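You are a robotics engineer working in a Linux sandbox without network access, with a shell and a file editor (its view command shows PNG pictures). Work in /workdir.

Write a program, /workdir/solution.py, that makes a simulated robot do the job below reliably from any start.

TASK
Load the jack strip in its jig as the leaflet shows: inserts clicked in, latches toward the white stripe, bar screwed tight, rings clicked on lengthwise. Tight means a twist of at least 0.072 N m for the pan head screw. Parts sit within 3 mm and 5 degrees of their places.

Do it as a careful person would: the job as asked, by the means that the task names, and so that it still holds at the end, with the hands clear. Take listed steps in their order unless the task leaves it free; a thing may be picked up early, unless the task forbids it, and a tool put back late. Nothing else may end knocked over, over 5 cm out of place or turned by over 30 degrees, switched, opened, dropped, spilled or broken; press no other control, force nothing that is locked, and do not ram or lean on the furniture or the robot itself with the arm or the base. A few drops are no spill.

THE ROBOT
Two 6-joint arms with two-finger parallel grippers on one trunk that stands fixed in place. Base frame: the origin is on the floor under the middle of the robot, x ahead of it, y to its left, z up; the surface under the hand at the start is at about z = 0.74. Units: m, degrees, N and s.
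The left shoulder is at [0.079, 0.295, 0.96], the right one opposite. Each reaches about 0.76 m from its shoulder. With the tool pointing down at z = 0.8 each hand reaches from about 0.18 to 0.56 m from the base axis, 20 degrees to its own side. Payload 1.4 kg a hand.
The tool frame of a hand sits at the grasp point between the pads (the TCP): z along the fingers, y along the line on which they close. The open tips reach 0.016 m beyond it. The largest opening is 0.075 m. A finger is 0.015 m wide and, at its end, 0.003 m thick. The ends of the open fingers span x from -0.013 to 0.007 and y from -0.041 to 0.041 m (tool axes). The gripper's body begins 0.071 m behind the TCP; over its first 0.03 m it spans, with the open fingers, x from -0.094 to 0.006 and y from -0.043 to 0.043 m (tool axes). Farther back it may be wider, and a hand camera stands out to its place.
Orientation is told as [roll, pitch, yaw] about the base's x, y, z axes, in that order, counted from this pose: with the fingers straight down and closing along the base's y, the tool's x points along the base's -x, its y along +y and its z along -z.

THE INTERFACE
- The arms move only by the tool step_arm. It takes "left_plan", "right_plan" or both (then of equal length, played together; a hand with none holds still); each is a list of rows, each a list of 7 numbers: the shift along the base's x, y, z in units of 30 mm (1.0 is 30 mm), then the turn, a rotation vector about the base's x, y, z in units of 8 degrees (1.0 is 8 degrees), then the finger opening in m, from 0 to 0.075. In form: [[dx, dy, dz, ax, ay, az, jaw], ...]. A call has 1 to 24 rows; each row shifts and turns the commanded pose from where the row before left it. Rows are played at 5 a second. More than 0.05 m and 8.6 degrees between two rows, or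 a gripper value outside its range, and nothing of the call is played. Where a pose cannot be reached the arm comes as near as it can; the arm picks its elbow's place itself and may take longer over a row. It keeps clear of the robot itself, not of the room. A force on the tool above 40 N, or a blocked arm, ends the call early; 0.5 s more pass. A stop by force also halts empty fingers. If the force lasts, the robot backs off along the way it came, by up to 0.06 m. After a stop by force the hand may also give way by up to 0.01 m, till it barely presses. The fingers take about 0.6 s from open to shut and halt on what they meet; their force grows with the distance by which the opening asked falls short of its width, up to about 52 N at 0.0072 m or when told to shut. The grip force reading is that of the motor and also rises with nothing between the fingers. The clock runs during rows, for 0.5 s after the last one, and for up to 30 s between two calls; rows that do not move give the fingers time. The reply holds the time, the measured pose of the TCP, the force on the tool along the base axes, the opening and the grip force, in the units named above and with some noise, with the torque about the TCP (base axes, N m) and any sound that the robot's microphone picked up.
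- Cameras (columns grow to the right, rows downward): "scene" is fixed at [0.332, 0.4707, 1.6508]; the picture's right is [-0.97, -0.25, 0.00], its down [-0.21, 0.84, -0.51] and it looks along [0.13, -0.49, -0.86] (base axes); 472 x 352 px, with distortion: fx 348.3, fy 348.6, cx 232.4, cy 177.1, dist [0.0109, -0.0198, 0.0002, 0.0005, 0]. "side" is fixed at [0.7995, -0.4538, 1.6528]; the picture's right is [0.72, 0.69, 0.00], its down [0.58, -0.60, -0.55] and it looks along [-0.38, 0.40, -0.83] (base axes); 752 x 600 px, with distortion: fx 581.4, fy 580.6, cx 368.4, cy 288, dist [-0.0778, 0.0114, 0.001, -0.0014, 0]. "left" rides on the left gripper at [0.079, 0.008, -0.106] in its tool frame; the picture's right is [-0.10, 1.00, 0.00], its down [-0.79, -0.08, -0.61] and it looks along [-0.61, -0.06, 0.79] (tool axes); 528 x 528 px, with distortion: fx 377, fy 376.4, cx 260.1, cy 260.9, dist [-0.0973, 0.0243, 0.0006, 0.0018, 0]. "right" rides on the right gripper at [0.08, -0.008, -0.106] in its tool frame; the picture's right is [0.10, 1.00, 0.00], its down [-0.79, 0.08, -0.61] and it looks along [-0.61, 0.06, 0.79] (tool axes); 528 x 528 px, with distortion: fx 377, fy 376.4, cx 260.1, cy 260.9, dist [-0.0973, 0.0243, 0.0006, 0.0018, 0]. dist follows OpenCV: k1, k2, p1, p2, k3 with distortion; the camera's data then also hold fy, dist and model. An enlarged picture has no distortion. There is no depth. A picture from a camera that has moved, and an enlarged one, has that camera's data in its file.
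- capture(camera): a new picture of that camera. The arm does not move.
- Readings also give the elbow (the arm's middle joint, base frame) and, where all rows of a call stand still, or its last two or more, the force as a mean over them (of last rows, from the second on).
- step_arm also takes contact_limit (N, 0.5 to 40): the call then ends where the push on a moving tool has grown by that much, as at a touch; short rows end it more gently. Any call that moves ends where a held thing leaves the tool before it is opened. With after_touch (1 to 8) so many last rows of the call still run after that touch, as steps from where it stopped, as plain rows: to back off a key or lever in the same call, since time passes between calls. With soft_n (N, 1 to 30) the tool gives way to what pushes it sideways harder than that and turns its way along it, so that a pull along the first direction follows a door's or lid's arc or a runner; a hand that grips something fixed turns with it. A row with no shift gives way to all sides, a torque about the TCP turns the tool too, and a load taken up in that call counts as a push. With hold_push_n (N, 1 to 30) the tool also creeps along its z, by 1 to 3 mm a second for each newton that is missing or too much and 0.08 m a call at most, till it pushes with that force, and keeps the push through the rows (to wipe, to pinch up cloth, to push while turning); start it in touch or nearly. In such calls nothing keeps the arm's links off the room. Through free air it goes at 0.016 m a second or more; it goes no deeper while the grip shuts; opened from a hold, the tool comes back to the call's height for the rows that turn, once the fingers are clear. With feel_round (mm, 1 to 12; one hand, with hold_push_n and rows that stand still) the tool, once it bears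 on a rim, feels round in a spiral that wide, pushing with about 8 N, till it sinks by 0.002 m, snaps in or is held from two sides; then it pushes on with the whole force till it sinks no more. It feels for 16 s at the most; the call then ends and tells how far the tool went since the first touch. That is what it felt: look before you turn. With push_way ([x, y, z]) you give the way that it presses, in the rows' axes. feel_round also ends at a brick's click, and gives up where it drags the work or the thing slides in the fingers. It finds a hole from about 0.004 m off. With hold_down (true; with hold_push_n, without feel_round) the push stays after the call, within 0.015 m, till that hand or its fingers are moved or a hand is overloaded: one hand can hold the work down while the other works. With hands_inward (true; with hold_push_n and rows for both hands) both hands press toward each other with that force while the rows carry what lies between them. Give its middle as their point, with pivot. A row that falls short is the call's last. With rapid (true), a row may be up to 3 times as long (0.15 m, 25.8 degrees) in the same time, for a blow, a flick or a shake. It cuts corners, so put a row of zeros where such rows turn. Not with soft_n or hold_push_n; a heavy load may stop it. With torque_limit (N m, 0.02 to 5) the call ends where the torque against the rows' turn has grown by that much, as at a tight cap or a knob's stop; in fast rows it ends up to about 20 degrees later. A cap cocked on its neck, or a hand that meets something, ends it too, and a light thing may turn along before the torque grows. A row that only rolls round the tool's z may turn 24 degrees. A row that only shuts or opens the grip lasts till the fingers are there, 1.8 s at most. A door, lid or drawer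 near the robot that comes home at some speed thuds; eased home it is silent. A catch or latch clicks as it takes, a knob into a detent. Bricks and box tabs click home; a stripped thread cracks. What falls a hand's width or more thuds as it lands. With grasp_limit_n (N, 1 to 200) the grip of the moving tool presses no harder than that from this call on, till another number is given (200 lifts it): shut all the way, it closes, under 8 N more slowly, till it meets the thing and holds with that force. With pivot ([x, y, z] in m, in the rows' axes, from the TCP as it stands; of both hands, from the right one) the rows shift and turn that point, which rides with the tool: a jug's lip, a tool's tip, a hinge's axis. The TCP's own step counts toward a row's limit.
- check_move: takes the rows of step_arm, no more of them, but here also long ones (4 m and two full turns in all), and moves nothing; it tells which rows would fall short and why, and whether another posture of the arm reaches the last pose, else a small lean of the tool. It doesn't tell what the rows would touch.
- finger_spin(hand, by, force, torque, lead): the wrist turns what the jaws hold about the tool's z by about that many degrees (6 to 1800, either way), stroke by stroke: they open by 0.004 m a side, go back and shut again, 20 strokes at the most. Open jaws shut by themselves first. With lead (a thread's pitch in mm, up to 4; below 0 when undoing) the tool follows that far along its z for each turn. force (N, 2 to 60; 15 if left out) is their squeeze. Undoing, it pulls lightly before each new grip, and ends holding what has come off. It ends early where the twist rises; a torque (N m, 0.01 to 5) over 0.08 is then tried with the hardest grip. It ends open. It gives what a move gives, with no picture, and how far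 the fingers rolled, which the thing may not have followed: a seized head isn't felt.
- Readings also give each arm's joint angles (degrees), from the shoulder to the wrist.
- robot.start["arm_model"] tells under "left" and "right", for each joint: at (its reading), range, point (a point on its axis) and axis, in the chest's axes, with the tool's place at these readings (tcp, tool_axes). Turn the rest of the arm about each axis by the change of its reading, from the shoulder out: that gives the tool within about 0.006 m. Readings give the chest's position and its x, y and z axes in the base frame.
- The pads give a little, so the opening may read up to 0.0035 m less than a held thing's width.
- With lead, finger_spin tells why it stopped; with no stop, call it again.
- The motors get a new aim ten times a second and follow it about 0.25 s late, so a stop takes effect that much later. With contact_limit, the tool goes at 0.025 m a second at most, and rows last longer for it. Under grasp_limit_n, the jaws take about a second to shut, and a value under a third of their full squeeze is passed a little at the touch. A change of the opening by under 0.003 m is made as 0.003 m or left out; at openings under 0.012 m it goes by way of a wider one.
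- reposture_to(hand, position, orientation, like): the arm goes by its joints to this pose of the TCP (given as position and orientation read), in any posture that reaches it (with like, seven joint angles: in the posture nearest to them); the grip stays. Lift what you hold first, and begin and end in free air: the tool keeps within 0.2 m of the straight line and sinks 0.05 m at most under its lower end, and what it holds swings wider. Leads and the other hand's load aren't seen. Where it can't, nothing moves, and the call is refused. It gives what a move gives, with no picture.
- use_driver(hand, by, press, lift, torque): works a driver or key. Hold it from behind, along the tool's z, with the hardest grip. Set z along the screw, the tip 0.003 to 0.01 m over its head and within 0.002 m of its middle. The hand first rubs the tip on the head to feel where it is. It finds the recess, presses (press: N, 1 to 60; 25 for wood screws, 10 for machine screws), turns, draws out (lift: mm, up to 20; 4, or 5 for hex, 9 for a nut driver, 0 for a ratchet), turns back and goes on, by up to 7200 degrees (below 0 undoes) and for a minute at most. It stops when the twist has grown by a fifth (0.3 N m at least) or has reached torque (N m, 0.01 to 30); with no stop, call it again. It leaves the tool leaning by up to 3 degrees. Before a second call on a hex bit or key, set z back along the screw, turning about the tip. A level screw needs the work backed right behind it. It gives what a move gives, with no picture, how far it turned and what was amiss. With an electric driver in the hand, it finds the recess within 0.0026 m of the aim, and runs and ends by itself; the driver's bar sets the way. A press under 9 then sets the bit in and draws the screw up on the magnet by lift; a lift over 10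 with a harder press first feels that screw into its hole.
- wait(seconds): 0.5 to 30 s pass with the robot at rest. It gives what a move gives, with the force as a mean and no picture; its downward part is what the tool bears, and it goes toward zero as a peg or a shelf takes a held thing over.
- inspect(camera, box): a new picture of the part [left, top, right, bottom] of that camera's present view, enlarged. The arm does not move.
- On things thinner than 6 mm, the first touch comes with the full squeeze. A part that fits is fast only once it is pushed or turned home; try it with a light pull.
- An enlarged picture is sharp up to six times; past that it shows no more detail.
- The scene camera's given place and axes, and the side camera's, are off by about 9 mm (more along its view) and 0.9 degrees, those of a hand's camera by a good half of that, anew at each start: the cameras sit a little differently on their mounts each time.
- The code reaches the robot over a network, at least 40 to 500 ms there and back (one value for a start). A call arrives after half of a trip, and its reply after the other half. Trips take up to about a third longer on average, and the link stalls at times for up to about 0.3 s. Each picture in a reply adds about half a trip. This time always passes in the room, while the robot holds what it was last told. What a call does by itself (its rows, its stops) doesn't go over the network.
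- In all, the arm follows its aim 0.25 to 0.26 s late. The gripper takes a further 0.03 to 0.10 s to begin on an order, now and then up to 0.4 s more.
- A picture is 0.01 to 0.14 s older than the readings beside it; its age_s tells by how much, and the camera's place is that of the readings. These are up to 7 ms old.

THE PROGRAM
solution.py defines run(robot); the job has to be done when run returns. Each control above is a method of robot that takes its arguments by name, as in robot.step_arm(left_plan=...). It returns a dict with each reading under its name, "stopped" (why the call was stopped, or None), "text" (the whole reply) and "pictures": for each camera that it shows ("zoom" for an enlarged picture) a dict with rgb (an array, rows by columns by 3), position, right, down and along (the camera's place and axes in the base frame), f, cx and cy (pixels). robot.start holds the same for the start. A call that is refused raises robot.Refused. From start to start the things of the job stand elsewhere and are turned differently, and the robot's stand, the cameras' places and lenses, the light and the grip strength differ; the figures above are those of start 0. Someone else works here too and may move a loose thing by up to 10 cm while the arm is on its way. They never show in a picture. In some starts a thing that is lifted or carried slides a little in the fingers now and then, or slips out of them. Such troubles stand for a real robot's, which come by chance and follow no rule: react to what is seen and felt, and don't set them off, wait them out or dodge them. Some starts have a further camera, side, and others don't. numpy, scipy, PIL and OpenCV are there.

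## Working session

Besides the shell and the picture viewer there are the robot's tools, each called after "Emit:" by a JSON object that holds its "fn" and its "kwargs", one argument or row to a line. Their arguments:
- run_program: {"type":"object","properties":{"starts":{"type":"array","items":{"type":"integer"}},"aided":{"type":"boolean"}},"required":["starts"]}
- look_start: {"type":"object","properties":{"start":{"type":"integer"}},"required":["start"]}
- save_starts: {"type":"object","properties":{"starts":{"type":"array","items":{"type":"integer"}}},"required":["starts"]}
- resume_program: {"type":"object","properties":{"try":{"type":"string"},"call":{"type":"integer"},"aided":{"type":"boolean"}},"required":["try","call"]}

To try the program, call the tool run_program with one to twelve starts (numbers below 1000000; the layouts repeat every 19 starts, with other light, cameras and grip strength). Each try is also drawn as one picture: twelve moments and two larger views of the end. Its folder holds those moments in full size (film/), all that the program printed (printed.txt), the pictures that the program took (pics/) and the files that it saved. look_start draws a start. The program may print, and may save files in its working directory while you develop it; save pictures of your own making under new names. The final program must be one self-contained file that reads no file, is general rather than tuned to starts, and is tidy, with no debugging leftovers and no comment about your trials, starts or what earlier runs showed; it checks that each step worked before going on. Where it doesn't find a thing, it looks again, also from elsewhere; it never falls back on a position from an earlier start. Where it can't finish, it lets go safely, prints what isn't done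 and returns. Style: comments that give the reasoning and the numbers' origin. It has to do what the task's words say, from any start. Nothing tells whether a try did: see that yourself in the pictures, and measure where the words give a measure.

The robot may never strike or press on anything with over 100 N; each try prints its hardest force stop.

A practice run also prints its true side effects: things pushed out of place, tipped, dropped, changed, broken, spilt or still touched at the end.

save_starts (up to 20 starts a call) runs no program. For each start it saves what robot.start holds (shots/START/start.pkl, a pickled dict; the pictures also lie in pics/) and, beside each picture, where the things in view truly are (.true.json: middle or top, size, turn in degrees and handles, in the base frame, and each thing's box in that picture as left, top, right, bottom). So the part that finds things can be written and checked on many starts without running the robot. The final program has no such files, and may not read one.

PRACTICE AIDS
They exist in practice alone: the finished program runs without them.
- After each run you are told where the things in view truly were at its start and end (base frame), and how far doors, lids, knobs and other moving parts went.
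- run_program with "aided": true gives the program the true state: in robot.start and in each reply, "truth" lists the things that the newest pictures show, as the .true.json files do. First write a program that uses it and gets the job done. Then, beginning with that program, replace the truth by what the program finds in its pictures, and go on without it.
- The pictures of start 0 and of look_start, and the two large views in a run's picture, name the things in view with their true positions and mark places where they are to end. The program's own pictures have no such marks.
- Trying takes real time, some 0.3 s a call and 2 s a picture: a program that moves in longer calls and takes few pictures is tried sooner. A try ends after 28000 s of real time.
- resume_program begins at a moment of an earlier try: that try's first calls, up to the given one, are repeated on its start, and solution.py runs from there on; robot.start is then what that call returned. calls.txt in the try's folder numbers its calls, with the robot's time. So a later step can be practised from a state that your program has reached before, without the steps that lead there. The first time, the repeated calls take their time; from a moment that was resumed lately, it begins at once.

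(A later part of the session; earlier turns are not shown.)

```bash
cd /workdir/dev && cat > t12.py <<'E'
import pickle,numpy as np
np.set_printoptions(suppress=True,precision=1,linewidth=200)
for s,rng in ((58,(615,617,619,624,626,628,633,635,637,642,643,644,645)),):
    D=pickle.load(open('/workdir/runs/021_start%d/dev.pkl'%s,'rb'))
    print(D['start']['arm_model']['left']['range'])
    for c in rng: r=D['calls'][c-1][2];print(c,r['left_joint angles'],r['left_position'],r['left_orientation'])
for s in range(47,58):
    D=pickle.load(open('/workdir/runs/021_start%d/dev.pkl'%s,'rb'))
    I=[i for i,c in enumerate(D['calls']) if 'torque_limit' in c[1]]
    for i in I[2:3]+I[-8:-7]:
        side='left' if 'left_plan' in D['calls'][i][1] else 'right'
        print(s,side,D['calls'][i-1][2][side+'_joint angles'],D['calls'][i][2][side+'_joint angles'])
E
python3 t12.py
```

```text
[[-148.0, 173.0], [-88.0, 118.0], [0.0, 0.0], [2.0, 175.0], [-88.0, 88.0], [2.0, 178.0], [-118.0, 118.0]]
615 [18.0, 54.9, 0.0, 59.7, 70.1, 90.8, 111.6] [0.5052, 0.1152, 0.8234] [4.0, -2.4, 93.5]
617 [18.0, 67.7, 0.0, 34.7, 81.0, 91.1, 67.6] [0.5098, 0.1146, 0.8262] [3.6, 0.3, 49.6]
619 [17.8, 54.5, 0.0, 59.7, 69.3, 90.7, 111.4] [0.5091, 0.1151, 0.8258] [3.0, -1.9, 93.5]
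624 [17.9, 54.8, 0.0, 59.3, 70.0, 90.7, 111.5] [0.5077, 0.1149, 0.8251] [3.5, -2.2, 93.6]
626 [18.0, 68.4, 0.0, 33.4, 82.7, 90.8, 67.1] [0.5061, 0.1149, 0.8272] [4.5, 1.0, 49.1]
628 [17.8, 54.4, 0.0, 59.4, 69.2, 90.7, 111.8] [0.5119, 0.114, 0.8286] [2.4, -1.7, 94.0]
633 [17.9, 54.8, 0.0, 60.1, 69.7, 90.8, 111.7] [0.5051, 0.1156, 0.822] [4.0, -2.4, 93.7]
635 [17.9, 67.6, 0.0, 34.8, 81.2, 90.9, 67.6] [0.5095, 0.1149, 0.827] [3.7, 0.5, 49.7]
637 [17.8, 54.0, 0.0, 59.9, 68.4, 90.9, 112.2] [0.5136, 0.114, 0.8296] [1.8, -1.7, 94.3]
642 [18.0, 54.8, 0.0, 60.1, 69.9, 90.7, 111.7] [0.5036, 0.1149, 0.822] [4.2, -2.5, 93.5]
643 [18.1, 54.7, 0.0, 60.4, 69.2, 90.9, 111.7] [0.5053, 0.1145, 0.8215] [3.6, -2.5, 93.5]
644 [18.0, 68.1, 0.0, 33.1, 82.5, 91.1, 67.2] [0.5091, 0.1143, 0.8304] [3.8, 0.4, 49.1]
645 [17.9, 67.8, 0.0, 33.5, 81.7, 90.4, 67.1] [0.5111, 0.1127, 0.8316] [2.9, 0.8, 49.2]
47 left [18.6, 50.2, 0.0, 68.0, 62.6, 91.1, 115.7] [19.5, 67.9, 0.0, 34.2, 78.8, 90.7, 46.9]
47 right [18.2, 67.3, 0.0, 36.1, 77.7, 88.0, 46.6] [17.1, 50.7, 0.0, 67.6, 62.6, 87.8, 110.0]
48 left [18.4, 50.1, 0.0, 68.1, 63.4, 90.4, 116.3] [19.1, 68.7, 0.0, 32.9, 80.0, 90.5, 47.1]
48 right [19.7, 62.9, 0.0, 44.0, 70.8, 89.5, 40.8] [18.6, 47.4, 0.0, 73.2, 57.8, 89.2, 113.9]
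49 left [18.2, 51.7, 0.0, 65.1, 65.2, 90.7, 112.9] [18.8, 67.7, 0.0, 34.7, 79.4, 90.7, 53.8]
49 right [18.8, 57.8, 0.0, 53.6, 63.1, 86.6, 43.9] [17.6, 44.6, 0.0, 77.8, 52.8, 86.8, 112.6]
50 left [18.9, 48.0, 0.0, 71.5, 59.2, 90.6, 112.9] [20.2, 63.3, 0.0, 42.8, 72.3, 90.7, 44.1]
50 right [19.8, 61.7, 0.0, 46.4, 69.2, 89.6, 42.8] [18.5, 47.3, 0.0, 73.3, 57.1, 89.5, 111.3]
51 left [19.8, 47.6, 0.0, 72.0, 59.0, 92.1, 114.2] [20.6, 64.7, 0.0, 39.9, 73.7, 91.8, 40.5]
51 right [19.7, 61.5, 0.0, 46.6, 68.8, 89.7, 44.0] [18.4, 47.3, 0.0, 73.2, 57.0, 89.8, 112.0]
52 left [19.0, 49.2, 0.0, 69.6, 61.0, 90.7, 113.5] [20.0, 67.5, 0.0, 35.0, 77.5, 90.6, 40.0]
52 right [19.1, 63.1, 0.0, 44.0, 71.1, 89.1, 44.7] [17.8, 48.0, 0.0, 72.3, 58.3, 88.8, 113.2]
53 left [18.0, 50.6, 0.0, 67.4, 63.8, 88.8, 115.3] [18.3, 66.8, 0.0, 36.5, 78.2, 88.8, 50.7]
53 right [18.8, 64.7, 0.0, 40.8, 73.5, 88.2, 42.5] [17.5, 48.9, 0.0, 70.7, 59.8, 88.1, 110.8]
54 left [17.5, 48.7, 0.0, 70.6, 60.2, 88.3, 114.9] [18.8, 64.9, 0.0, 40.1, 74.6, 88.7, 46.2]
54 right [18.7, 67.3, 0.0, 35.9, 77.2, 88.4, 43.4] [17.3, 49.7, 0.0, 69.4, 61.2, 88.1, 111.9]
55 left [16.7, 47.6, 0.0, 72.1, 58.7, 85.9, 111.5] [18.0, 62.6, 0.0, 44.3, 71.3, 85.8, 42.9]
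55 right [19.1, 65.6, 0.0, 39.1, 75.0, 89.7, 45.8] [17.9, 49.7, 0.0, 69.3, 61.2, 89.6, 113.8]
57 left [17.8, 50.2, 0.0, 67.6, 63.2, 89.5, 111.2] [19.1, 67.2, 0.0, 35.4, 77.5, 89.5, 42.9]
57 right [19.8, 63.7, 0.0, 42.5, 72.1, 90.1, 43.3] [18.4, 48.1, 0.0, 72.1, 58.3, 90.0, 112.0]
```

```bash
cd /workdir && ls src dev old && wc src/*
```

```text
dev:
ba1.pkl
ba1.py
ba2.pkl
ba2.py
cal1.pkl
cal1.py
cal2.py
cal3.py
cal4.py
cal5.py
col.py
d.py
digits.py
dm.py
e1.py
e10.py
e11.py
e12.py
e13.py
e2.py
e20.py
e3.py
e4.py
e5.py
e6.py
e7.py
e8.py
e9.py
ev.py
ground.png
hd.py
j1.py
k1.py
k2.py
k3.py
k4.py
k5.py
kin.py
l.sh
la.py
lib0.py
mfin.py
mfin2.py
mins.py
mrest.py
mstrip.py
nm.py
ov.py
p1.py
reach.py
s1.py
s2.py
s3.py
s4.py
s5.py
sh.py
st.py
sv.py
t1.py
t10.py
t11.py
t12.py
t2.py
t3.py
t4.py
t5.py
t6.py
t7.py
t8.py
t9.py
tex.py
tex0.npy
texts.py
ti.py
ti1.txt
ti2.txt
vis.py
w.py

old:
src1
src2
src3
src4
src5
src6

src:
00_head.py
05_dev.py
10_geometry.py
20_shapes.py
30_parts.py
40_vision.py
45_colours.py
50_arm.py
60_ground.py
70_bench.py
80_plans.py
85_hands.py
90_job.py
95_run.py
    10     24    202 src/00_head.py
    34    296   2596 src/05_dev.py
    74    228   2010 src/10_geometry.py
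   132    821   6563 src/20_shapes.py
   179   1468  10027 src/30_parts.py
   181   1196  10025 src/40_vision.py
    48    359   2840 src/45_colours.py
   259   1478  13554 src/50_arm.py
    86    460   4043 src/60_ground.py
   328   2279  18603 src/70_bench.py
   109    870   6378 src/80_plans.py
   334   2247  18487 src/85_hands.py
   292   1841  14638 src/90_job.py
    16     60    580 src/95_run.py
  2082  13627 110546 total
```

```bash
cd /workdir && cat src/00_head.py src/05_dev.py src/10_geometry.py src/30_parts.py
```

```text
import contextlib
import copy
import itertools

import cv2
import numpy as np
from scipy.optimize import least_squares
from scipy.spatial import ConvexHull
from scipy.spatial.transform import Rotation

import pickle, time  #DEV
np.set_printoptions(suppress=True, linewidth=250, precision=2)  #DEV
U = np.array([1e3, 1e3, 1e3, 57.3, 57.3, 57.3])  #DEV
DEV = dict(lines=[], pics=[], fits=[], calls=[], clock=0.0, echo=False, n=0)  #DEV
def log(*a):  #DEV
    line = '%6.1f c%d ' % (DEV['clock'], len(DEV['calls'])) + ' '.join('%.2f' % x if isinstance(x, float) else str(x) for x in a)  #DEV
    DEV['lines'].append(line)  #DEV
    if DEV['echo']: print(line)  #DEV
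def trace(arm, rows, options):  #DEV
    r = arm.reply  #DEV
    extra = [l for l in r['text'].split('\n') if not l.startswith(('left_', 'right_', 'chest', 'clock', 'left joints', 'right joints'))]  #DEV
    log('  mv', arm.side[0], rows, (arm.tool[:3, 3] * 1e3).round(1), 'lag', (gap(arm.reading, arm.command) * U).round(1), 'F', arm.force, 'T', r[arm.side + '_ft_torque'], 'jaw', arm.opening * 1e3, r[arm.side + '_grasp_force'], options or '', r['stopped'] or '', extra or '')  #DEV
def numbered(arm, data, picture):  #DEV
    picture.number = len(DEV['pics'])  #DEV
    DEV['pics'].append(dict(call=len(DEV['calls']), side=arm.side, data={k: v for k, v in data.items() if k != 'rgb'}, camera=picture.camera, tool=arm.tool, opening=arm.opening))  #DEV
    return picture  #DEV
def noted(tag, picture, kind, frame, score, others=(), **more):  #DEV
    DEV['fits'].append(dict(tag=tag, pic=picture.number, kind=kind, frame=frame, score=score, others=[(t.kind, t.frame) for t in others], **more))  #DEV
    log('  fit', tag, 'p%d' % picture.number, kind, (gap(frame, np.eye(4)) * U).round(1), float(score), *[v for k, v in more.items() if isinstance(v, (float, str))])  #DEV
class Recorder:  #DEV
    def __init__(s, robot): s.robot, s.start, s.Refused = robot, robot.start, robot.Refused  #DEV
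    def __getattr__(s, name):  #DEV
        def call(**k):  #DEV
            r = getattr(s.robot, name)(**k)  #DEV
            DEV['clock'] = r.get('clock') or DEV['clock']  #DEV
            DEV['calls'].append((name, k, dict(r, pictures={c: {a: b for a, b in p.items() if a != 'rgb'} for c, p in r.get('pictures', {}).items()})))  #DEV
            for t in r.get('truth') or []:  #DEV
                now = (t.get('centre'), t.get('yaw'), t.get('tilt'))  #DEV
                if (t['name'], str(now)) not in DEV.setdefault('told', set()): DEV['told'].add((t['name'], str(now))); log('  TRUE', t['name'], *now)  #DEV
            return r  #DEV
        return call  #DEV
    def save(s):  #DEV
        open('log.txt', 'w').write('\n'.join(DEV['lines']) + '\n')  #DEV
        pickle.dump(dict(DEV, start=s.start), open('dev.pkl', 'wb'))  #DEV
# ---------------------------------------------------------------------------
# Poses (4 x 4 matrices, metres)
# ---------------------------------------------------------------------------

MM = 0.001
X, Y, Z = np.eye(3)
FINGERS_DOWN = np.diag([-1.0, 1.0, -1.0])   # tool axes at orientation [0, 0, 0]


def unit(v):
    return v / np.maximum(np.linalg.norm(v, axis=-1, keepdims=True), 1e-12)


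def turn(vector):
    """Rotation matrix of a rotation vector."""
    return cv2.Rodrigues(np.asarray(vector, float))[0]


def turn_vector(matrix):
    return Rotation.from_matrix(matrix).as_rotvec()


def pose(rotation=None, position=(0, 0, 0)):
    out = np.eye(4)
    if rotation is not None:
        out[:3, :3] = rotation
    out[:3, 3] = position
    return out


def shift(x=0.0, y=0.0, z=0.0):
    return pose(None, (x, y, z))


def spin(axis, degrees):
    return pose(turn(np.radians(degrees) * np.asarray(axis)))


def inverse(frame):
    return pose(frame[:3, :3].T, -frame[:3, :3].T @ frame[:3, 3])


def carry(frame, points):
    return np.asarray(points) @ frame[:3, :3].T + frame[:3, 3]


def gap(goal, frame):
    """Shift and rotation vector, in the outer axes, that take frame to goal; also for stacks of frames."""
    rotation = goal[..., :3, :3] @ np.swapaxes(frame[..., :3, :3], -1, -2)
    return np.concatenate([goal[..., :3, 3] - frame[..., :3, 3], turn_vector(rotation)], -1)


def stepped(frame, step):
    """The opposite of gap: frame after such a shift and rotation."""
    return pose(turn(step[3:]) @ frame[:3, :3], frame[:3, 3] + step[:3])


def angle_between(a, b):
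    return np.degrees(np.arccos(np.clip(unit(a) @ unit(b), -1, 1)))


def lean(frame):
    return angle_between(frame[:3, 2], Z)


def heading(frame):
    return np.degrees(np.arctan2(frame[1, 0], frame[0, 0]))


def spread(mm, degrees):
    """Standard deviations of a pose; each part is one number or one for each axis."""
    return np.r_[np.broadcast_to(mm, 3) * MM, np.radians(np.broadcast_to(degrees, 3))]


# ---------------------------------------------------------------------------
# The parts. All sizes were measured by fitting these shapes to close-up
# pictures; the ports' pitch sets the scale.
# ---------------------------------------------------------------------------

# The leaflet: the colour for each of the ports 1 to 10, and the order in which they go in.
LOADING = ("blue", "yellow", "white", "blue", "green", "red", "blue", "white", "yellow", "green")
INSERT_ORDER = ("blue", "red", "yellow", "green", "white")

COUNTS = {"bar": 1, "screw": 2, "ring": 2, **{colour: LOADING.count(colour) for colour in LOADING}}
HOLDERS = {"ring holder": ("ring", 5.3), "screw holder": ("screw", 5.5)}   # what stands in it, and how deep

PITCH = 19.5
PORTS = [(4.5 - port) * PITCH for port in range(10)]
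POST = 112.0            # from the strip's middle to each screw
POCKET_FLOOR = 35.3     # the bar rests this high above the plate
NEST = 7.2              # the strip lies loose in its jig, this deep
NOSE = 7.4              # an insert enters its port this deep
INSERT_TOPS = {"blue": 29.35, "yellow": 29.35, "red": 29.35, "green": 31.5, "white": 19.45}
BAR_HEIGHT, BAR_TAB = 10.8, 3.0
RING_HOLE = 50.0        # from the bar's middle to each ring
SCREW_HEAD, SCREW_SHANK = 4.1, 9.85
HEAD_MIDDLE = (SCREW_SHANK + 2) * MM * Z
THREAD = 34.0           # a screw's tip meets the thread this high above the plate
RING_PEG = 7.0
FINGERTIP = 12.8        # beyond the tool's origin, as pictures show it
PAD = 16.0              # the pads touch this far beyond it, as the robot's description says
WIDE_OPEN = 0.075

# The port numbers as pen strokes, in tenths of a millimetre to the right and upward.
DIGITS = {
    "1": "-17,20 1,29 0,-27 | -17,-27 17,-27",
    "2": "-18,20 -9,28 6,28 14,19 11,6 -15,-17 -21,-27 16,-28",
    "3": "-18,20 -6,29 11,26 15,10 -3,0 16,-10 13,-26 -7,-30 -19,-19",
    "4": "9,-29 10,29 3,28 -24,-14 20,-15",
    "5": "13,28 -16,28 -18,2 3,7 16,-2 13,-23 -5,-29 -20,-19",
    "6": "13,23 2,29 -13,24 -20,0 -13,-25 1,-30 14,-23 15,-2 2,5 -16,-2",
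    "7": "-20,29 17,28 -2,-5 -9,-29",
    "8": "-6,-1 -19,17 -9,29 10,28 16,15 6,5 -19,-7 -15,-27 8,-30 18,-15 5,4",
    "9": "-17,-22 -5,-30 11,-24 18,1 11,25 -4,29 -18,21 -16,-3 7,-6 12,10",
    "0": "-2,29 -14,23 -17,-2 -13,-24 1,-30 13,-22 16,0 13,22 3,29",
}


def port_numbers():
    """Without its numbers the strip looks the same when shifted by one port."""
    corner, step = np.array([-22.0, -100.0]), 0.05
    mask = np.zeros((220, 4000), np.uint8)
    for port, y in enumerate(PORTS):
        number = str(port + 1)
        for place, digit in enumerate(number):
            middle = np.array([-16.75, y - 5.0 * (place - (len(number) - 1) / 2)])
            for stroke in DIGITS[digit].split("|"):
                right, up = np.array([point.split(",") for point in stroke.split()], float).T / 10
                cells = (np.c_[up, -right] + middle - corner) / step
                cv2.polylines(mask, [cells[:, ::-1].round().astype(np.int32)], False, 1, int(1.2 / step))
    return Lettering(mask, corner, step)


def make_jig():
    """Origin: that of the plate, when it lies in the nest that six blocks form."""
    pieces = [Piece(block((-42.65, 42.65), (-150, 150), (-28, -8), 2.5), "wood")]
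    for s in (-1, 1):
        blocks = [((-35, 35), (127.4, 145)), ((-35, -22.5), (102, 127.4)), ((22.5, 35), (102, 127.4))]
        pieces += [Piece(block(xs, np.multiply(ys, s), (-10, NEST - 8), 1.2), "wood") for xs, ys in blocks]
        pieces.append(Piece(block((-12, 12), (s * 150, s * 172), (-28, -24)), "unknown"))   # its bracket
    return Shape(pieces)


def make_plate():
    """The bare strip. Origin: top middle of the plate; x toward the stripe, y toward port 1."""
    lead, half_x, half_y, cut = 0.9, 8.17, 7.41, 3.14   # a port, its chamfer and its two keyed corners
    wall = ((lead, 0), (0, -lead), (0, -8))
    pieces = [port_numbers(), Piece(block((14.95, 20.7), (-100.15, 100.15), (-1, 0.05)), "white")]
    for above, below in zip([None] + PORTS, PORTS + [None]):
        rib = [(101.8, 0), (101.8, -8)] if above is None else [(above - half_y - out, z) for out, z in wall]
        rib += [(-101.8, 0), (-101.8, -8)] if below is None else [(below + half_y + out, z) for out, z in wall]
        pieces.append(Piece([(x, y, z) for x in (-12, 12) for y, z in rib], "black"))
    for s in (-1, 1):
        rail = [(22, 0), (22, -8)] + [(half_x + out, z) for out, z in wall]
        pieces.append(Piece([(s * x, y, z) for y in (-101.8, 101.8) for x, z in rail], "black"))
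        for y in PORTS:
            key = [(u - half_x, y + s * (half_y - v), z) for out, z in wall
                   for far in [cut + 1.5 - 1.414 * out] for u, v in ((-1.5, -1.5), (far, -1.5), (-1.5, far))]
            pieces.append(Piece(key, "black"))
        floor, top = POCKET_FLOOR, POCKET_FLOOR + 4
        end = [block((-22, 22), (101.8, 127), (-8, -2)),
               block((-11.75, 11.75), (POST - 7.9, POST + 7.9), (-8, 30.4), 1),
               block((-12, 12), (POST - 8, POST + 11.4), (29.4, floor)),
               [(x, POST + y, z) for x in (-12, 12)
                for y, z in ((11.4, floor), (11.4, top), (9.4, top), (7.9, top - 1.5), (7.9, floor))]]
        end += [[(t * x, POST + y, z) for y in (-8, 7.9)
                 for x, z in ((12, floor), (12, top), (9.85, top), (8.35, top - 1.5), (8.35, floor))] for t in (-1, 1)]
        pieces += [Piece(np.multiply(points, (1, s, 1)), "black") for points in end]
    return Shape(pieces)


def make_insert(colour):
    """Origin: middle of the nose's underside; x toward the latch."""
    top = INSERT_TOPS[colour]
    nose = [(x, s * y) for x, y in ((8.05, 7.25), (-5.05, 7.25), (-8.05, 4.25)) for s in (-1, 1)]
    latch = [(x, y, z) for y in (-4.5, 4.5) for x, z in ((9.5, 8.4), (10.8, 8.4), (11.85, 18), (9.5, 18))]
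    pieces = [Piece(block((-10.5, 10.5), (-8.2, 8.2), (NOSE, top), 1), colour),
              Piece(prism(nose, (0, NOSE + 1)), colour), Piece(latch, colour)]
    if colour == "white":       # coax coupler: nut, barrel and core
        pieces += [Piece(lathe([(6.5, top - 1), (6.5, 21.6), (5.7, 22.4)], 6, phase=0.5), "brass"),
                   Piece(lathe([(4.7, top), (4.7, 32.15), (3.5, 33.35)], 10, phase=0.5), "brass"),
                   Piece(lathe([(3.06, top), (3.06, 33.55)], 10, phase=0.5), "white")]
    for s in (-1, 1):
        if colour == "green":   # fibre coupler: two dust caps
            pieces.append(Piece(block((-4.06, 4.06), (s * 0.7, s * 6.3), (top - 1, 32.6), 0.4), "white"))
        elif colour != "white":  # jack: two rows of teeth
            pieces += [Piece(block((x - 1.55, x + 1.55), (s * 2.9, s * 7.9), (top - 1.3, 30.6), 0.45), "white")
                       for x in np.arange(-2, 3) * 4.2]
            pieces.append(Piece(block((-8.4, 8.4), (s * 3.1, s * 7.6), (top - 1, 29.5)), "black"))
    return Shape(pieces)


def make_bar():
    """Origin: middle of the underside; y along the bar."""
    square = [(1.414 * half, z) for half, z in ((3.2, 0), (3.2, BAR_HEIGHT - 1), (4.2, BAR_HEIGHT))]
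    round_hole = [(3.0, 0), (3.0, BAR_TAB - 0.7), (3.7, BAR_TAB)]
    pieces = []
    for s in (-1, 1):
        pieces += pierced((-8, 8), (s * 100, s * 119.5), (0, s * POST), round_hole, "steel", 12)
        pieces += pierced((-8, 8), (0, s * 100), (0, s * RING_HOLE), square, "steel", 4, 0.5)
        pieces.append(Piece(lathe(square[:2], 4, (0, s * RING_HOLE), 0.5), "hole"))   # its walls look dark
    return Shape(pieces)


def make_ring():
    """Origin: tip of the peg; x along the ring."""
    boxes = [((-15, 15), (-6, 6), (0, 4.1)), ((-3.1, 3.1), (-3.1, 3.1), (-RING_PEG, 2))]
    for s in (-1, 1):
        boxes += [((s * 15, s * 11.05), (-6, 6), (4.1, 22.25)), ((s * 15, s * 1.55), (-6, 6), (22.25, 26.2))]
    return Shape([Piece(block(*box, 0.93) + RING_PEG * Z, "orange") for box in boxes])


def make_screw():
    """Origin: the tip."""
    neck, top = SCREW_SHANK, SCREW_SHANK + SCREW_HEAD
    return Shape([Piece(lathe([(4.56, neck), (4.56, top - 1.1), (3.65, top)], 20), "shiny"),
                  Piece(lathe([(2.87, neck + 1), (2.87, top + 0.01)], 20), "recess"),
                  Piece(lathe([(2.5, 1), (2.5, neck + 1)]), "shiny"),
                  Piece(lathe([(1.75, 0), (2.1, 1)]), "shiny")])


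def make_holder(half_width, thickness, height, foot):
    """A wooden block on a foot with two brackets. Origin: middle of its top; y along it."""
    return Shape([Piece(block((-half_width, half_width), (-50.2, 50.2), (-thickness, 0), 0.3), "wood"),
                  Piece(block((-foot, foot), (-72, 72), (-height, 5.5 - height)), "unknown")])


def finger_pieces(opening, paint):
    """In the tool's frame. The side toward the camera is straight, the back slopes at 45 degrees."""
    def section(up, thick, back_thick, inset=0.0):
        inner, z = opening / MM / 2 - 0.76 + 0.066 * up, FINGERTIP - up
        front, back = 7.0 - 0.033 * up - inset, -5.1 - 1.0 * up
        return [(front, inner, z), (front, inner + thick - 0.7, z), (front - 0.7, inner + thick, z),
                (back, inner, z), (back, inner + back_thick, z)]

    knee = section(24.1, 6.7, 5)
    halves = section(0, 3.1, 3.1, 0.5) + section(0.5, 3.6, 3.6) + knee, knee + section(66, 22.6, 10)
    return [Piece(np.multiply(half, (1, s, 1)), paint) for half in halves for s in (-1, 1)]


def make_hand(opening):
    """What the hand hides from its own camera."""
    body = Piece(block((-94, 6), (-90, 90), (-101, -50)), "unknown")
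    return Shape(finger_pieces(opening, "unknown") + [body])


SHAPES = {colour: make_insert(colour) for colour in INSERT_TOPS}
SHAPES.update({"jig": make_jig(), "plate": make_plate(), "bar": make_bar(), "ring": make_ring(), "screw": make_screw(),
               "ring holder": make_holder(18.4, 9, 10, 14), "screw holder": make_holder(17, 11, 15.5, 17),
               "fingers": Shape(finger_pieces(WIDE_OPEN, "black"))})
SHAPES["strip"] = Shape(SHAPES["plate"].pieces + SHAPES["jig"].pieces)
```

```bash
cd /workdir && cat src/90_job.py src/95_run.py
```

```text
# ---------------------------------------------------------------------------
# The job
# ---------------------------------------------------------------------------

RIM = (POCKET_FLOOR + 4) * MM           # the top of the pockets that take the bar's ends
HEAD = 9 * MM                           # the width of a screw's head
SEATED = (POCKET_FLOOR + BAR_TAB) * MM  # the underside of a screw's head once it bears on the bar


class Step:
    """One part to be put in: its kind, its frame when it is home, and how deep it goes into its hole."""

    def __init__(self, name, kind, seat, depth):
        self.name, self.kind, self.seat, self.depth = name, kind, seat, depth * MM


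def leaflet():
    steps = [Step(f"the {colour} insert in port {port + 1}", colour, shift(0, PORTS[port] * MM, -NOSE * MM), NOSE)
             for colour in INSERT_ORDER for port in range(10) if LOADING[port] == colour]
    steps.append(Step("the bar", "bar", shift(z=POCKET_FLOOR * MM), 4))
    ends = (("left", 1), ("right", -1))
    steps += [Step(f"the {end} screw", "screw", shift(0, s * POST * MM, THREAD * MM), SEATED / MM - THREAD)
              for end, s in ends]
    peg = (POCKET_FLOOR + BAR_HEIGHT - RING_PEG) * MM
    return steps + [Step(f"the {end} ring", "ring", shift(0, s * RING_HOLE * MM, peg) @ spin(Z, 90), RING_PEG)
                    for end, s in ends]


class Job(Hands):
    def install(self, step):
        """Does a step, and tries again where it goes wrong."""
        put_in = {"bar": self.lay_bar, "screw": self.start_screw}.get(step.kind, self.click_in)
        misses = 0
        for attempt in range(10):
            log('STEP', step.name, attempt)  #DEV
            try:
                if attempt:
                    self.recover()
                misses = misses + 1 if self.held else 0
                thing = self.held or self.choose(step.kind)
                if not thing:
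                    break
                if step.kind != "screw" or thing.base is not self.strip:   # a started screw is never pulled at
                    target = self.fetch(thing, step.seat, regrip=misses % 4 == 3)
                    put_in(self.busy, thing, target, step.depth)
                if step.kind == "screw":
                    self.tighten(thing, shift(*step.seat[:2, 3]))
                thing.done = True
                return
            except self.mishaps as trouble:
                print(f"{step.name}: {trouble}")
                log('TROUBLE', trouble)  #DEV
        raise Trouble(f"gave up on {step.name}")

    def recover(self):
        """Gets the hand clear. If it is empty, something may have moved or fallen, and is looked for."""
        if self.busy:
            with contextlib.suppress(*self.mishaps):
                self.busy.grip(None, rest=2)
                self.check_grip(self.busy)
            if self.held:
                return self.back_off(self.busy, self.busy.tool)
            self.let_go(self.busy, SNUG)
        lost, self.lost = self.lost, None
        if not lost or lost.base not in (None, self.strip) or not self.search(lost.kind, self.circle(lost.middle)):
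            self.survey()

    def choose(self, kind):
        """Places are filled from the left, so the leftmost part of a kind has the shortest way."""
        for _ in range(3):
            loose = [thing for thing in self.things if thing.kind == kind and not thing.done]
            if loose:
                return max(loose, key=lambda thing: (thing.base is self.strip, thing.frame[1, 3]))
            if not self.search(kind, self.sweep()):
                self.survey()
        print(f"no {kind} part is to be seen")

    def free_spot(self, ground):
        """The roomiest spot between the robot and the jig, where both hands reach."""
        spots = [(x, y, TABLE_IN_BASE) for x in (0.34, 0.3, 0.38) for y in (0, 0.04, -0.04, 0.08, -0.08)]
        return shift(*ground.roomiest(carry(self.arms[0].stand, spots))[0, :2])

    def stops(self, thing, ground):
        """Frames in which a thing can be set down on its way."""
        if thing.kind in ("ring", "screw") and lean(thing.frame) < 45:   # upright, they would only fall over
            return []
        rests = resting(thing.kind)[:None if lean(thing.frame) > 45 else 1]   # a hand turns it 90 degrees at a time
        yaws = (0,) if thing.kind == "bar" else range(0, 360, 30)
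        spot = self.free_spot(ground)
        return [spot @ spin(Z, yaw) @ rest for yaw in yaws for rest in rests]

    def stand_down(self):
        """Puts down what is in the hand, and takes both hands clear."""
        if self.held:
            with contextlib.suppress(*self.mishaps):
                tool = self.busy.tool
                frame = self.free_spot(self.ground()) @ spin(Z, -yaw_of(tool)) @ pose(tool[:3, :3]) @ self.hold
                self.set_down(self.busy, shift(z=TABLE - carry(frame, self.held.shape.points)[:, 2].min()) @ frame)
        for arm in self.arms * 2:   # twice, in case a move is cut short
            with contextlib.suppress(*self.mishaps):
                self.park(arm)

    def fetch(self, thing, seat, regrip):
        """Gets a thing into a hand in a grip that can seat it. Returns the frame that it is to have there."""
        ground = self.ground(thing)
        route = Route(self.arms, ground, thing.kind, seat, self.stops(thing, ground))
        for _ in range(5):
            if not self.held:
                self.pick(thing, route)
            target, seated = route.leaving(self.busy, self.hold, self.width, 100 * regrip)
            if seated:
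                return target
            self.set_down(self.busy, target)
            if regrip:   # it may not have gone in because it was the wrong way round
                thing.sure, regrip = 0.0, False
        raise Trouble("no grip will seat it")

    def release(self, arm, thing, target, spare):
        self.let_go(arm, spare)
        thing.frame, thing.base = target, self.strip

    def confirm(self, arm, thing):
        """Measures a thing that was let go on the strip, if need be from other sides too."""
        if not any(self.spot(viewer, thing) for viewer in itertools.chain([arm], self.circle(thing.middle))):
            self.lose(thing, "it is not where it was let go")

    # --- inserts and rings

    def click_in(self, arm, thing, target, depth):
        def entered(miss):   # past the chamfer by more than pictures err
            return miss[2] < depth - 2.7 * MM

        self.offer(arm, target, depth)
        if not self.lower(arm, target, depth, entered):
            arm.rise(7 * MM, pace=2)
            arm.feel_in(28)
            if not arm.clicked and not entered(self.miss(arm, target)):
                raise Trouble("it missed its hole")
        self.push(arm, 6)
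        self.release(arm, thing, target, SNUG)   # no trial pull: the strip would only come out of its jig
        if not arm.clicked:
            self.press_home(arm, thing)
        if not arm.clicked:
            self.confirm(arm, thing)
            log('RELEASED', thing.kind, gap(thing.frame, target) * U)  #DEV
            if gap(thing.frame, target)[2] > 0.4 * MM:   # short of its catch, a part stands about 1 mm high
                raise Trouble("it did not click")

    @staticmethod
    def push(arm, steps, steady=False):
        """Pushes down till something clicks. Each step adds about 5 N; a catch takes up to 25 N.
        The arm bends aside under this load; steady steers against that."""
        relaxed, start = arm.aim, arm.tool
        for _ in range(steps):
            step = shift(*steady * gap(start, arm.tool)[:2], -5 * MM)
            if arm.clicked or not arm.move(step @ arm.aim, pace=2, rest=1):
                break
        arm.move(relaxed, pace=8)

    def press_home(self, arm, thing):
        """Presses on a thing's top with shut fingers. In their grip it may have jammed, or they sat on its neighbour."""
        log('PRESS')  #DEV
        top, rotation = carry(thing.frame, thing.shape.points[:, 2].max() * Z), arm.tool[:3, :3]
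        # The more the hand leans, the nearer to the pads' lower edge they touch; from 15 degrees on, at that edge.
        touch = pose(rotation, top) @ shift(np.clip(27 * rotation[2, 0], -7, 7) * MM, 0, -PAD * MM)
        arm.correct(shift(z=10 * MM) @ touch, pace=5)
        arm.grip(0, rest=3)
        self.tie(arm, thing)
        arm.settle(shift(z=6 * MM) @ touch, 1.2)
        arm.rise(-6 * MM, pace=2)
        self.push(arm, 7, steady=True)   # a catch does not take a part that leans by 5 degrees
        self.back_off(arm, touch)

    # --- the bar

    def lay_bar(self, arm, bar, target, depth):
        def down(miss):   # an end that lies on its pocket's rim or chamfer is 2.5 to 4 mm high
            return miss[2] + abs(miss[3]) * POST * MM < 1.5 * MM

        self.offer(arm, target, depth)
        if not self.lower(arm, target, depth, down):
            raise Trouble("it missed its pockets")
        arm.rise(-3 * MM, pace=2)
        self.release(arm, bar, target, ROOMY)
        fit = self.side_view(bar)
        if fit.score > FAINT:
            bar.frame = fit.frame
        else:
            self.vantage(arm, bar.middle, 0.26, 0)
            self.confirm(arm, bar)
        log('RELEASED', 'bar', gap(bar.frame, target) * U)  #DEV
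        if not down(gap(bar.frame, target)):
            raise Trouble("an end is not down in its pocket")
        bar.frame = target

    # --- the screws

    def start_screw(self, arm, screw, target, depth):
        def entered(miss):   # the fingers may meet the pocket's rim first; a tip inside the countersink drops in
            return miss[2] < depth - 2.7 * MM or (miss[2] < depth and np.linalg.norm(miss[:2]) < 1.5 * MM)

        self.offer(arm, target, depth)
        if not self.lower(arm, target, depth, entered):
            raise Trouble("it missed its hole")
        arm.rise(-2 * MM, pace=2)
        self.release(arm, screw, target, ROOMY)
        self.confirm(arm, screw)
        log('RELEASED', 'screw', gap(screw.frame, target) * U)  #DEV

    def stroke_yaws(self, post):
        """The arm and the yaws, clockwise, of the longest stroke that an upright hand can make over a post.
        The camera faces the strip's middle, so that the fingers' sloping backs stay clear of the bar."""
        yaws, strokes = np.sort(np.arange(25, 160, 5) * np.sign(post[1, 3]))[::-1], []
        for arm in self.arms:
            fine = [arm.reaches([over(post, yaw, RIM + rise) for rise in (0, 10 * MM)], 2) for yaw in yaws]
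            strokes.append((arm, yaws[fine]))
        arm, yaws = max(strokes, key=lambda stroke: len(stroke[1]))
        if len(yaws) < 4:
            raise Trouble("no hand can turn it")
        return arm, yaws

    def swing(self, arm, post, yaw, tips):
        """Turns the open hand about a post."""
        way = [over(post, between, tips) for between in np.linspace(yaw_of(arm.tool), yaw, 8)]
        return arm.play(arm.postures(way)[0], jaw=HEAD + 2 * SNUG)

    def stroke(self, arm, post, yaws, tips, jaw, twist):
        """Turns the open hand back, pinches the head with the pads' ends at a height, turns it clockwise till
        it resists with a twist, and opens again. Returns "turned", "resisted", "empty" or "failed"."""
        if not self.swing(arm, post, yaws[0], tips + 2.5 * MM):
            return "failed"
        start = over(post, yaws[0], tips)
        arm.settle(start, (2, 1.5, 0.6), 5)
        log('stroke', gap(arm.tool, start) * U, tips * 1e3)  #DEV
        if np.linalg.norm(gap(arm.tool, start)[:3]) > 3.5 * MM:
            return "failed"
        smooth = arm.grip(jaw, rest=3)
        if arm.opening > HEAD - PAD_GIVE:
            smooth &= arm.play(arm.postures([over(post, yaw, tips) for yaw in yaws[1:]])[0], torque_limit=twist)
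        log('turned', gap(arm.tool, over(post, yaws[-1], tips)) * U)  #DEV
        gripped, resisted = arm.opening > HEAD - PAD_GIVE, "torque" in (arm.reply["stopped"] or "")
        smooth &= arm.grip(HEAD + 2 * SNUG, rest=2)
        return "empty" if not gripped else "resisted" if resisted else "turned" if smooth else "failed"

    def measure_head(self, arm, screw, post, yaw):
        """Lifts the hand clear and measures how high the screw stands. Tells whether it was seen."""
        clear = over(post, yaw, RIM + 14 * MM)
        way = gap(clear, arm.tool)
        if self.busy is arm and np.linalg.norm(way[:2]) < 20 * MM and lean(arm.tool) > 174:
            arm.correct(shift(z=way[2]) @ arm.tool, pace=5)
            self.swing(arm, post, yaw, RIM + 14 * MM)
        else:
            self.travel(arm, clear, jaw=HEAD + 2 * SNUG)
        arm.reset_aim()
        seen = self.spot(arm, screw)
        screw.frame = shift(z=np.clip(screw.frame[2, 3], SEATED - SCREW_SHANK * MM, THREAD * MM)) @ post
        log('NECK', screw.frame[2, 3] * 1e3 + SCREW_SHANK)  #DEV
        return seen

    def tighten(self, screw, post):
        """The leaflet shows no tool, and the fingers can twist a head with about 0.16 N m before they slip."""
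        arm, yaws = self.stroke_yaws(post)
        crosswise = yaws[abs(abs(yaws) - 90).argmin()]
        turned, stops, result = 0, 0, None
        for _ in range(30):
            if not self.measure_head(arm, screw, post, crosswise) and result == "empty" and turned < 720:
                self.lose(screw, "it fell out of its hole")
            neck = screw.frame[2, 3] + SCREW_SHANK * MM
            tips = max(neck - MM, RIM + 0.6 * MM)
            arm.correct(over(post, crosswise, tips + 3 * MM), pace=4)
            for _ in range(5):
                # The grip is gentle till the thread has caught. Tight is 0.072 N m; the third twist adds a margin.
                result = self.stroke(arm, post, yaws, tips, HEAD - 5 * MM if turned < 360 and not stops else 0,
                                     0.09 if stops < 2 else 0.12)
                log('RESULT', result)  #DEV
                if result != "turned":
                    break
                turned, stops = turned + yaws[0] - yaws[-1], 0
            # One stop may be a finger that caught on the rim; three running, with the head down, are the screw.
            stops += result == "resisted"
            if stops >= 3 and neck < SEATED + 2.2 * MM:
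                return self.back_off(arm, arm.tool)
            if turned > 4000:   # 5.5 mm at a pitch of 0.8 mm take 2500 degrees
                break
        raise Trouble("it does not get tight")


def over(post, yaw, tips):
    """The frame of an upright hand whose pads end at a height over a post."""
    return shift(z=tips + PAD * MM) @ post @ facing(yaw, 0)


def run(robot):
    robot = Recorder(robot)  #DEV
    job, steps = Job(robot), leaflet()
    try:
        job.calibrate()
        job.survey()
        while steps:
            job.install(steps[0])
            steps.pop(0)
    except Exception as trouble:   # whatever it was, the hands have to let go and get clear
        print(trouble)
        import traceback; traceback.print_exc(file=__import__('sys').stdout)  #DEV
    robot.save()  #DEV
    job.stand_down()
    robot.save()  #DEV
    print("Not done: " + ", ".join(step.name for step in steps) if steps else "All done.")
```

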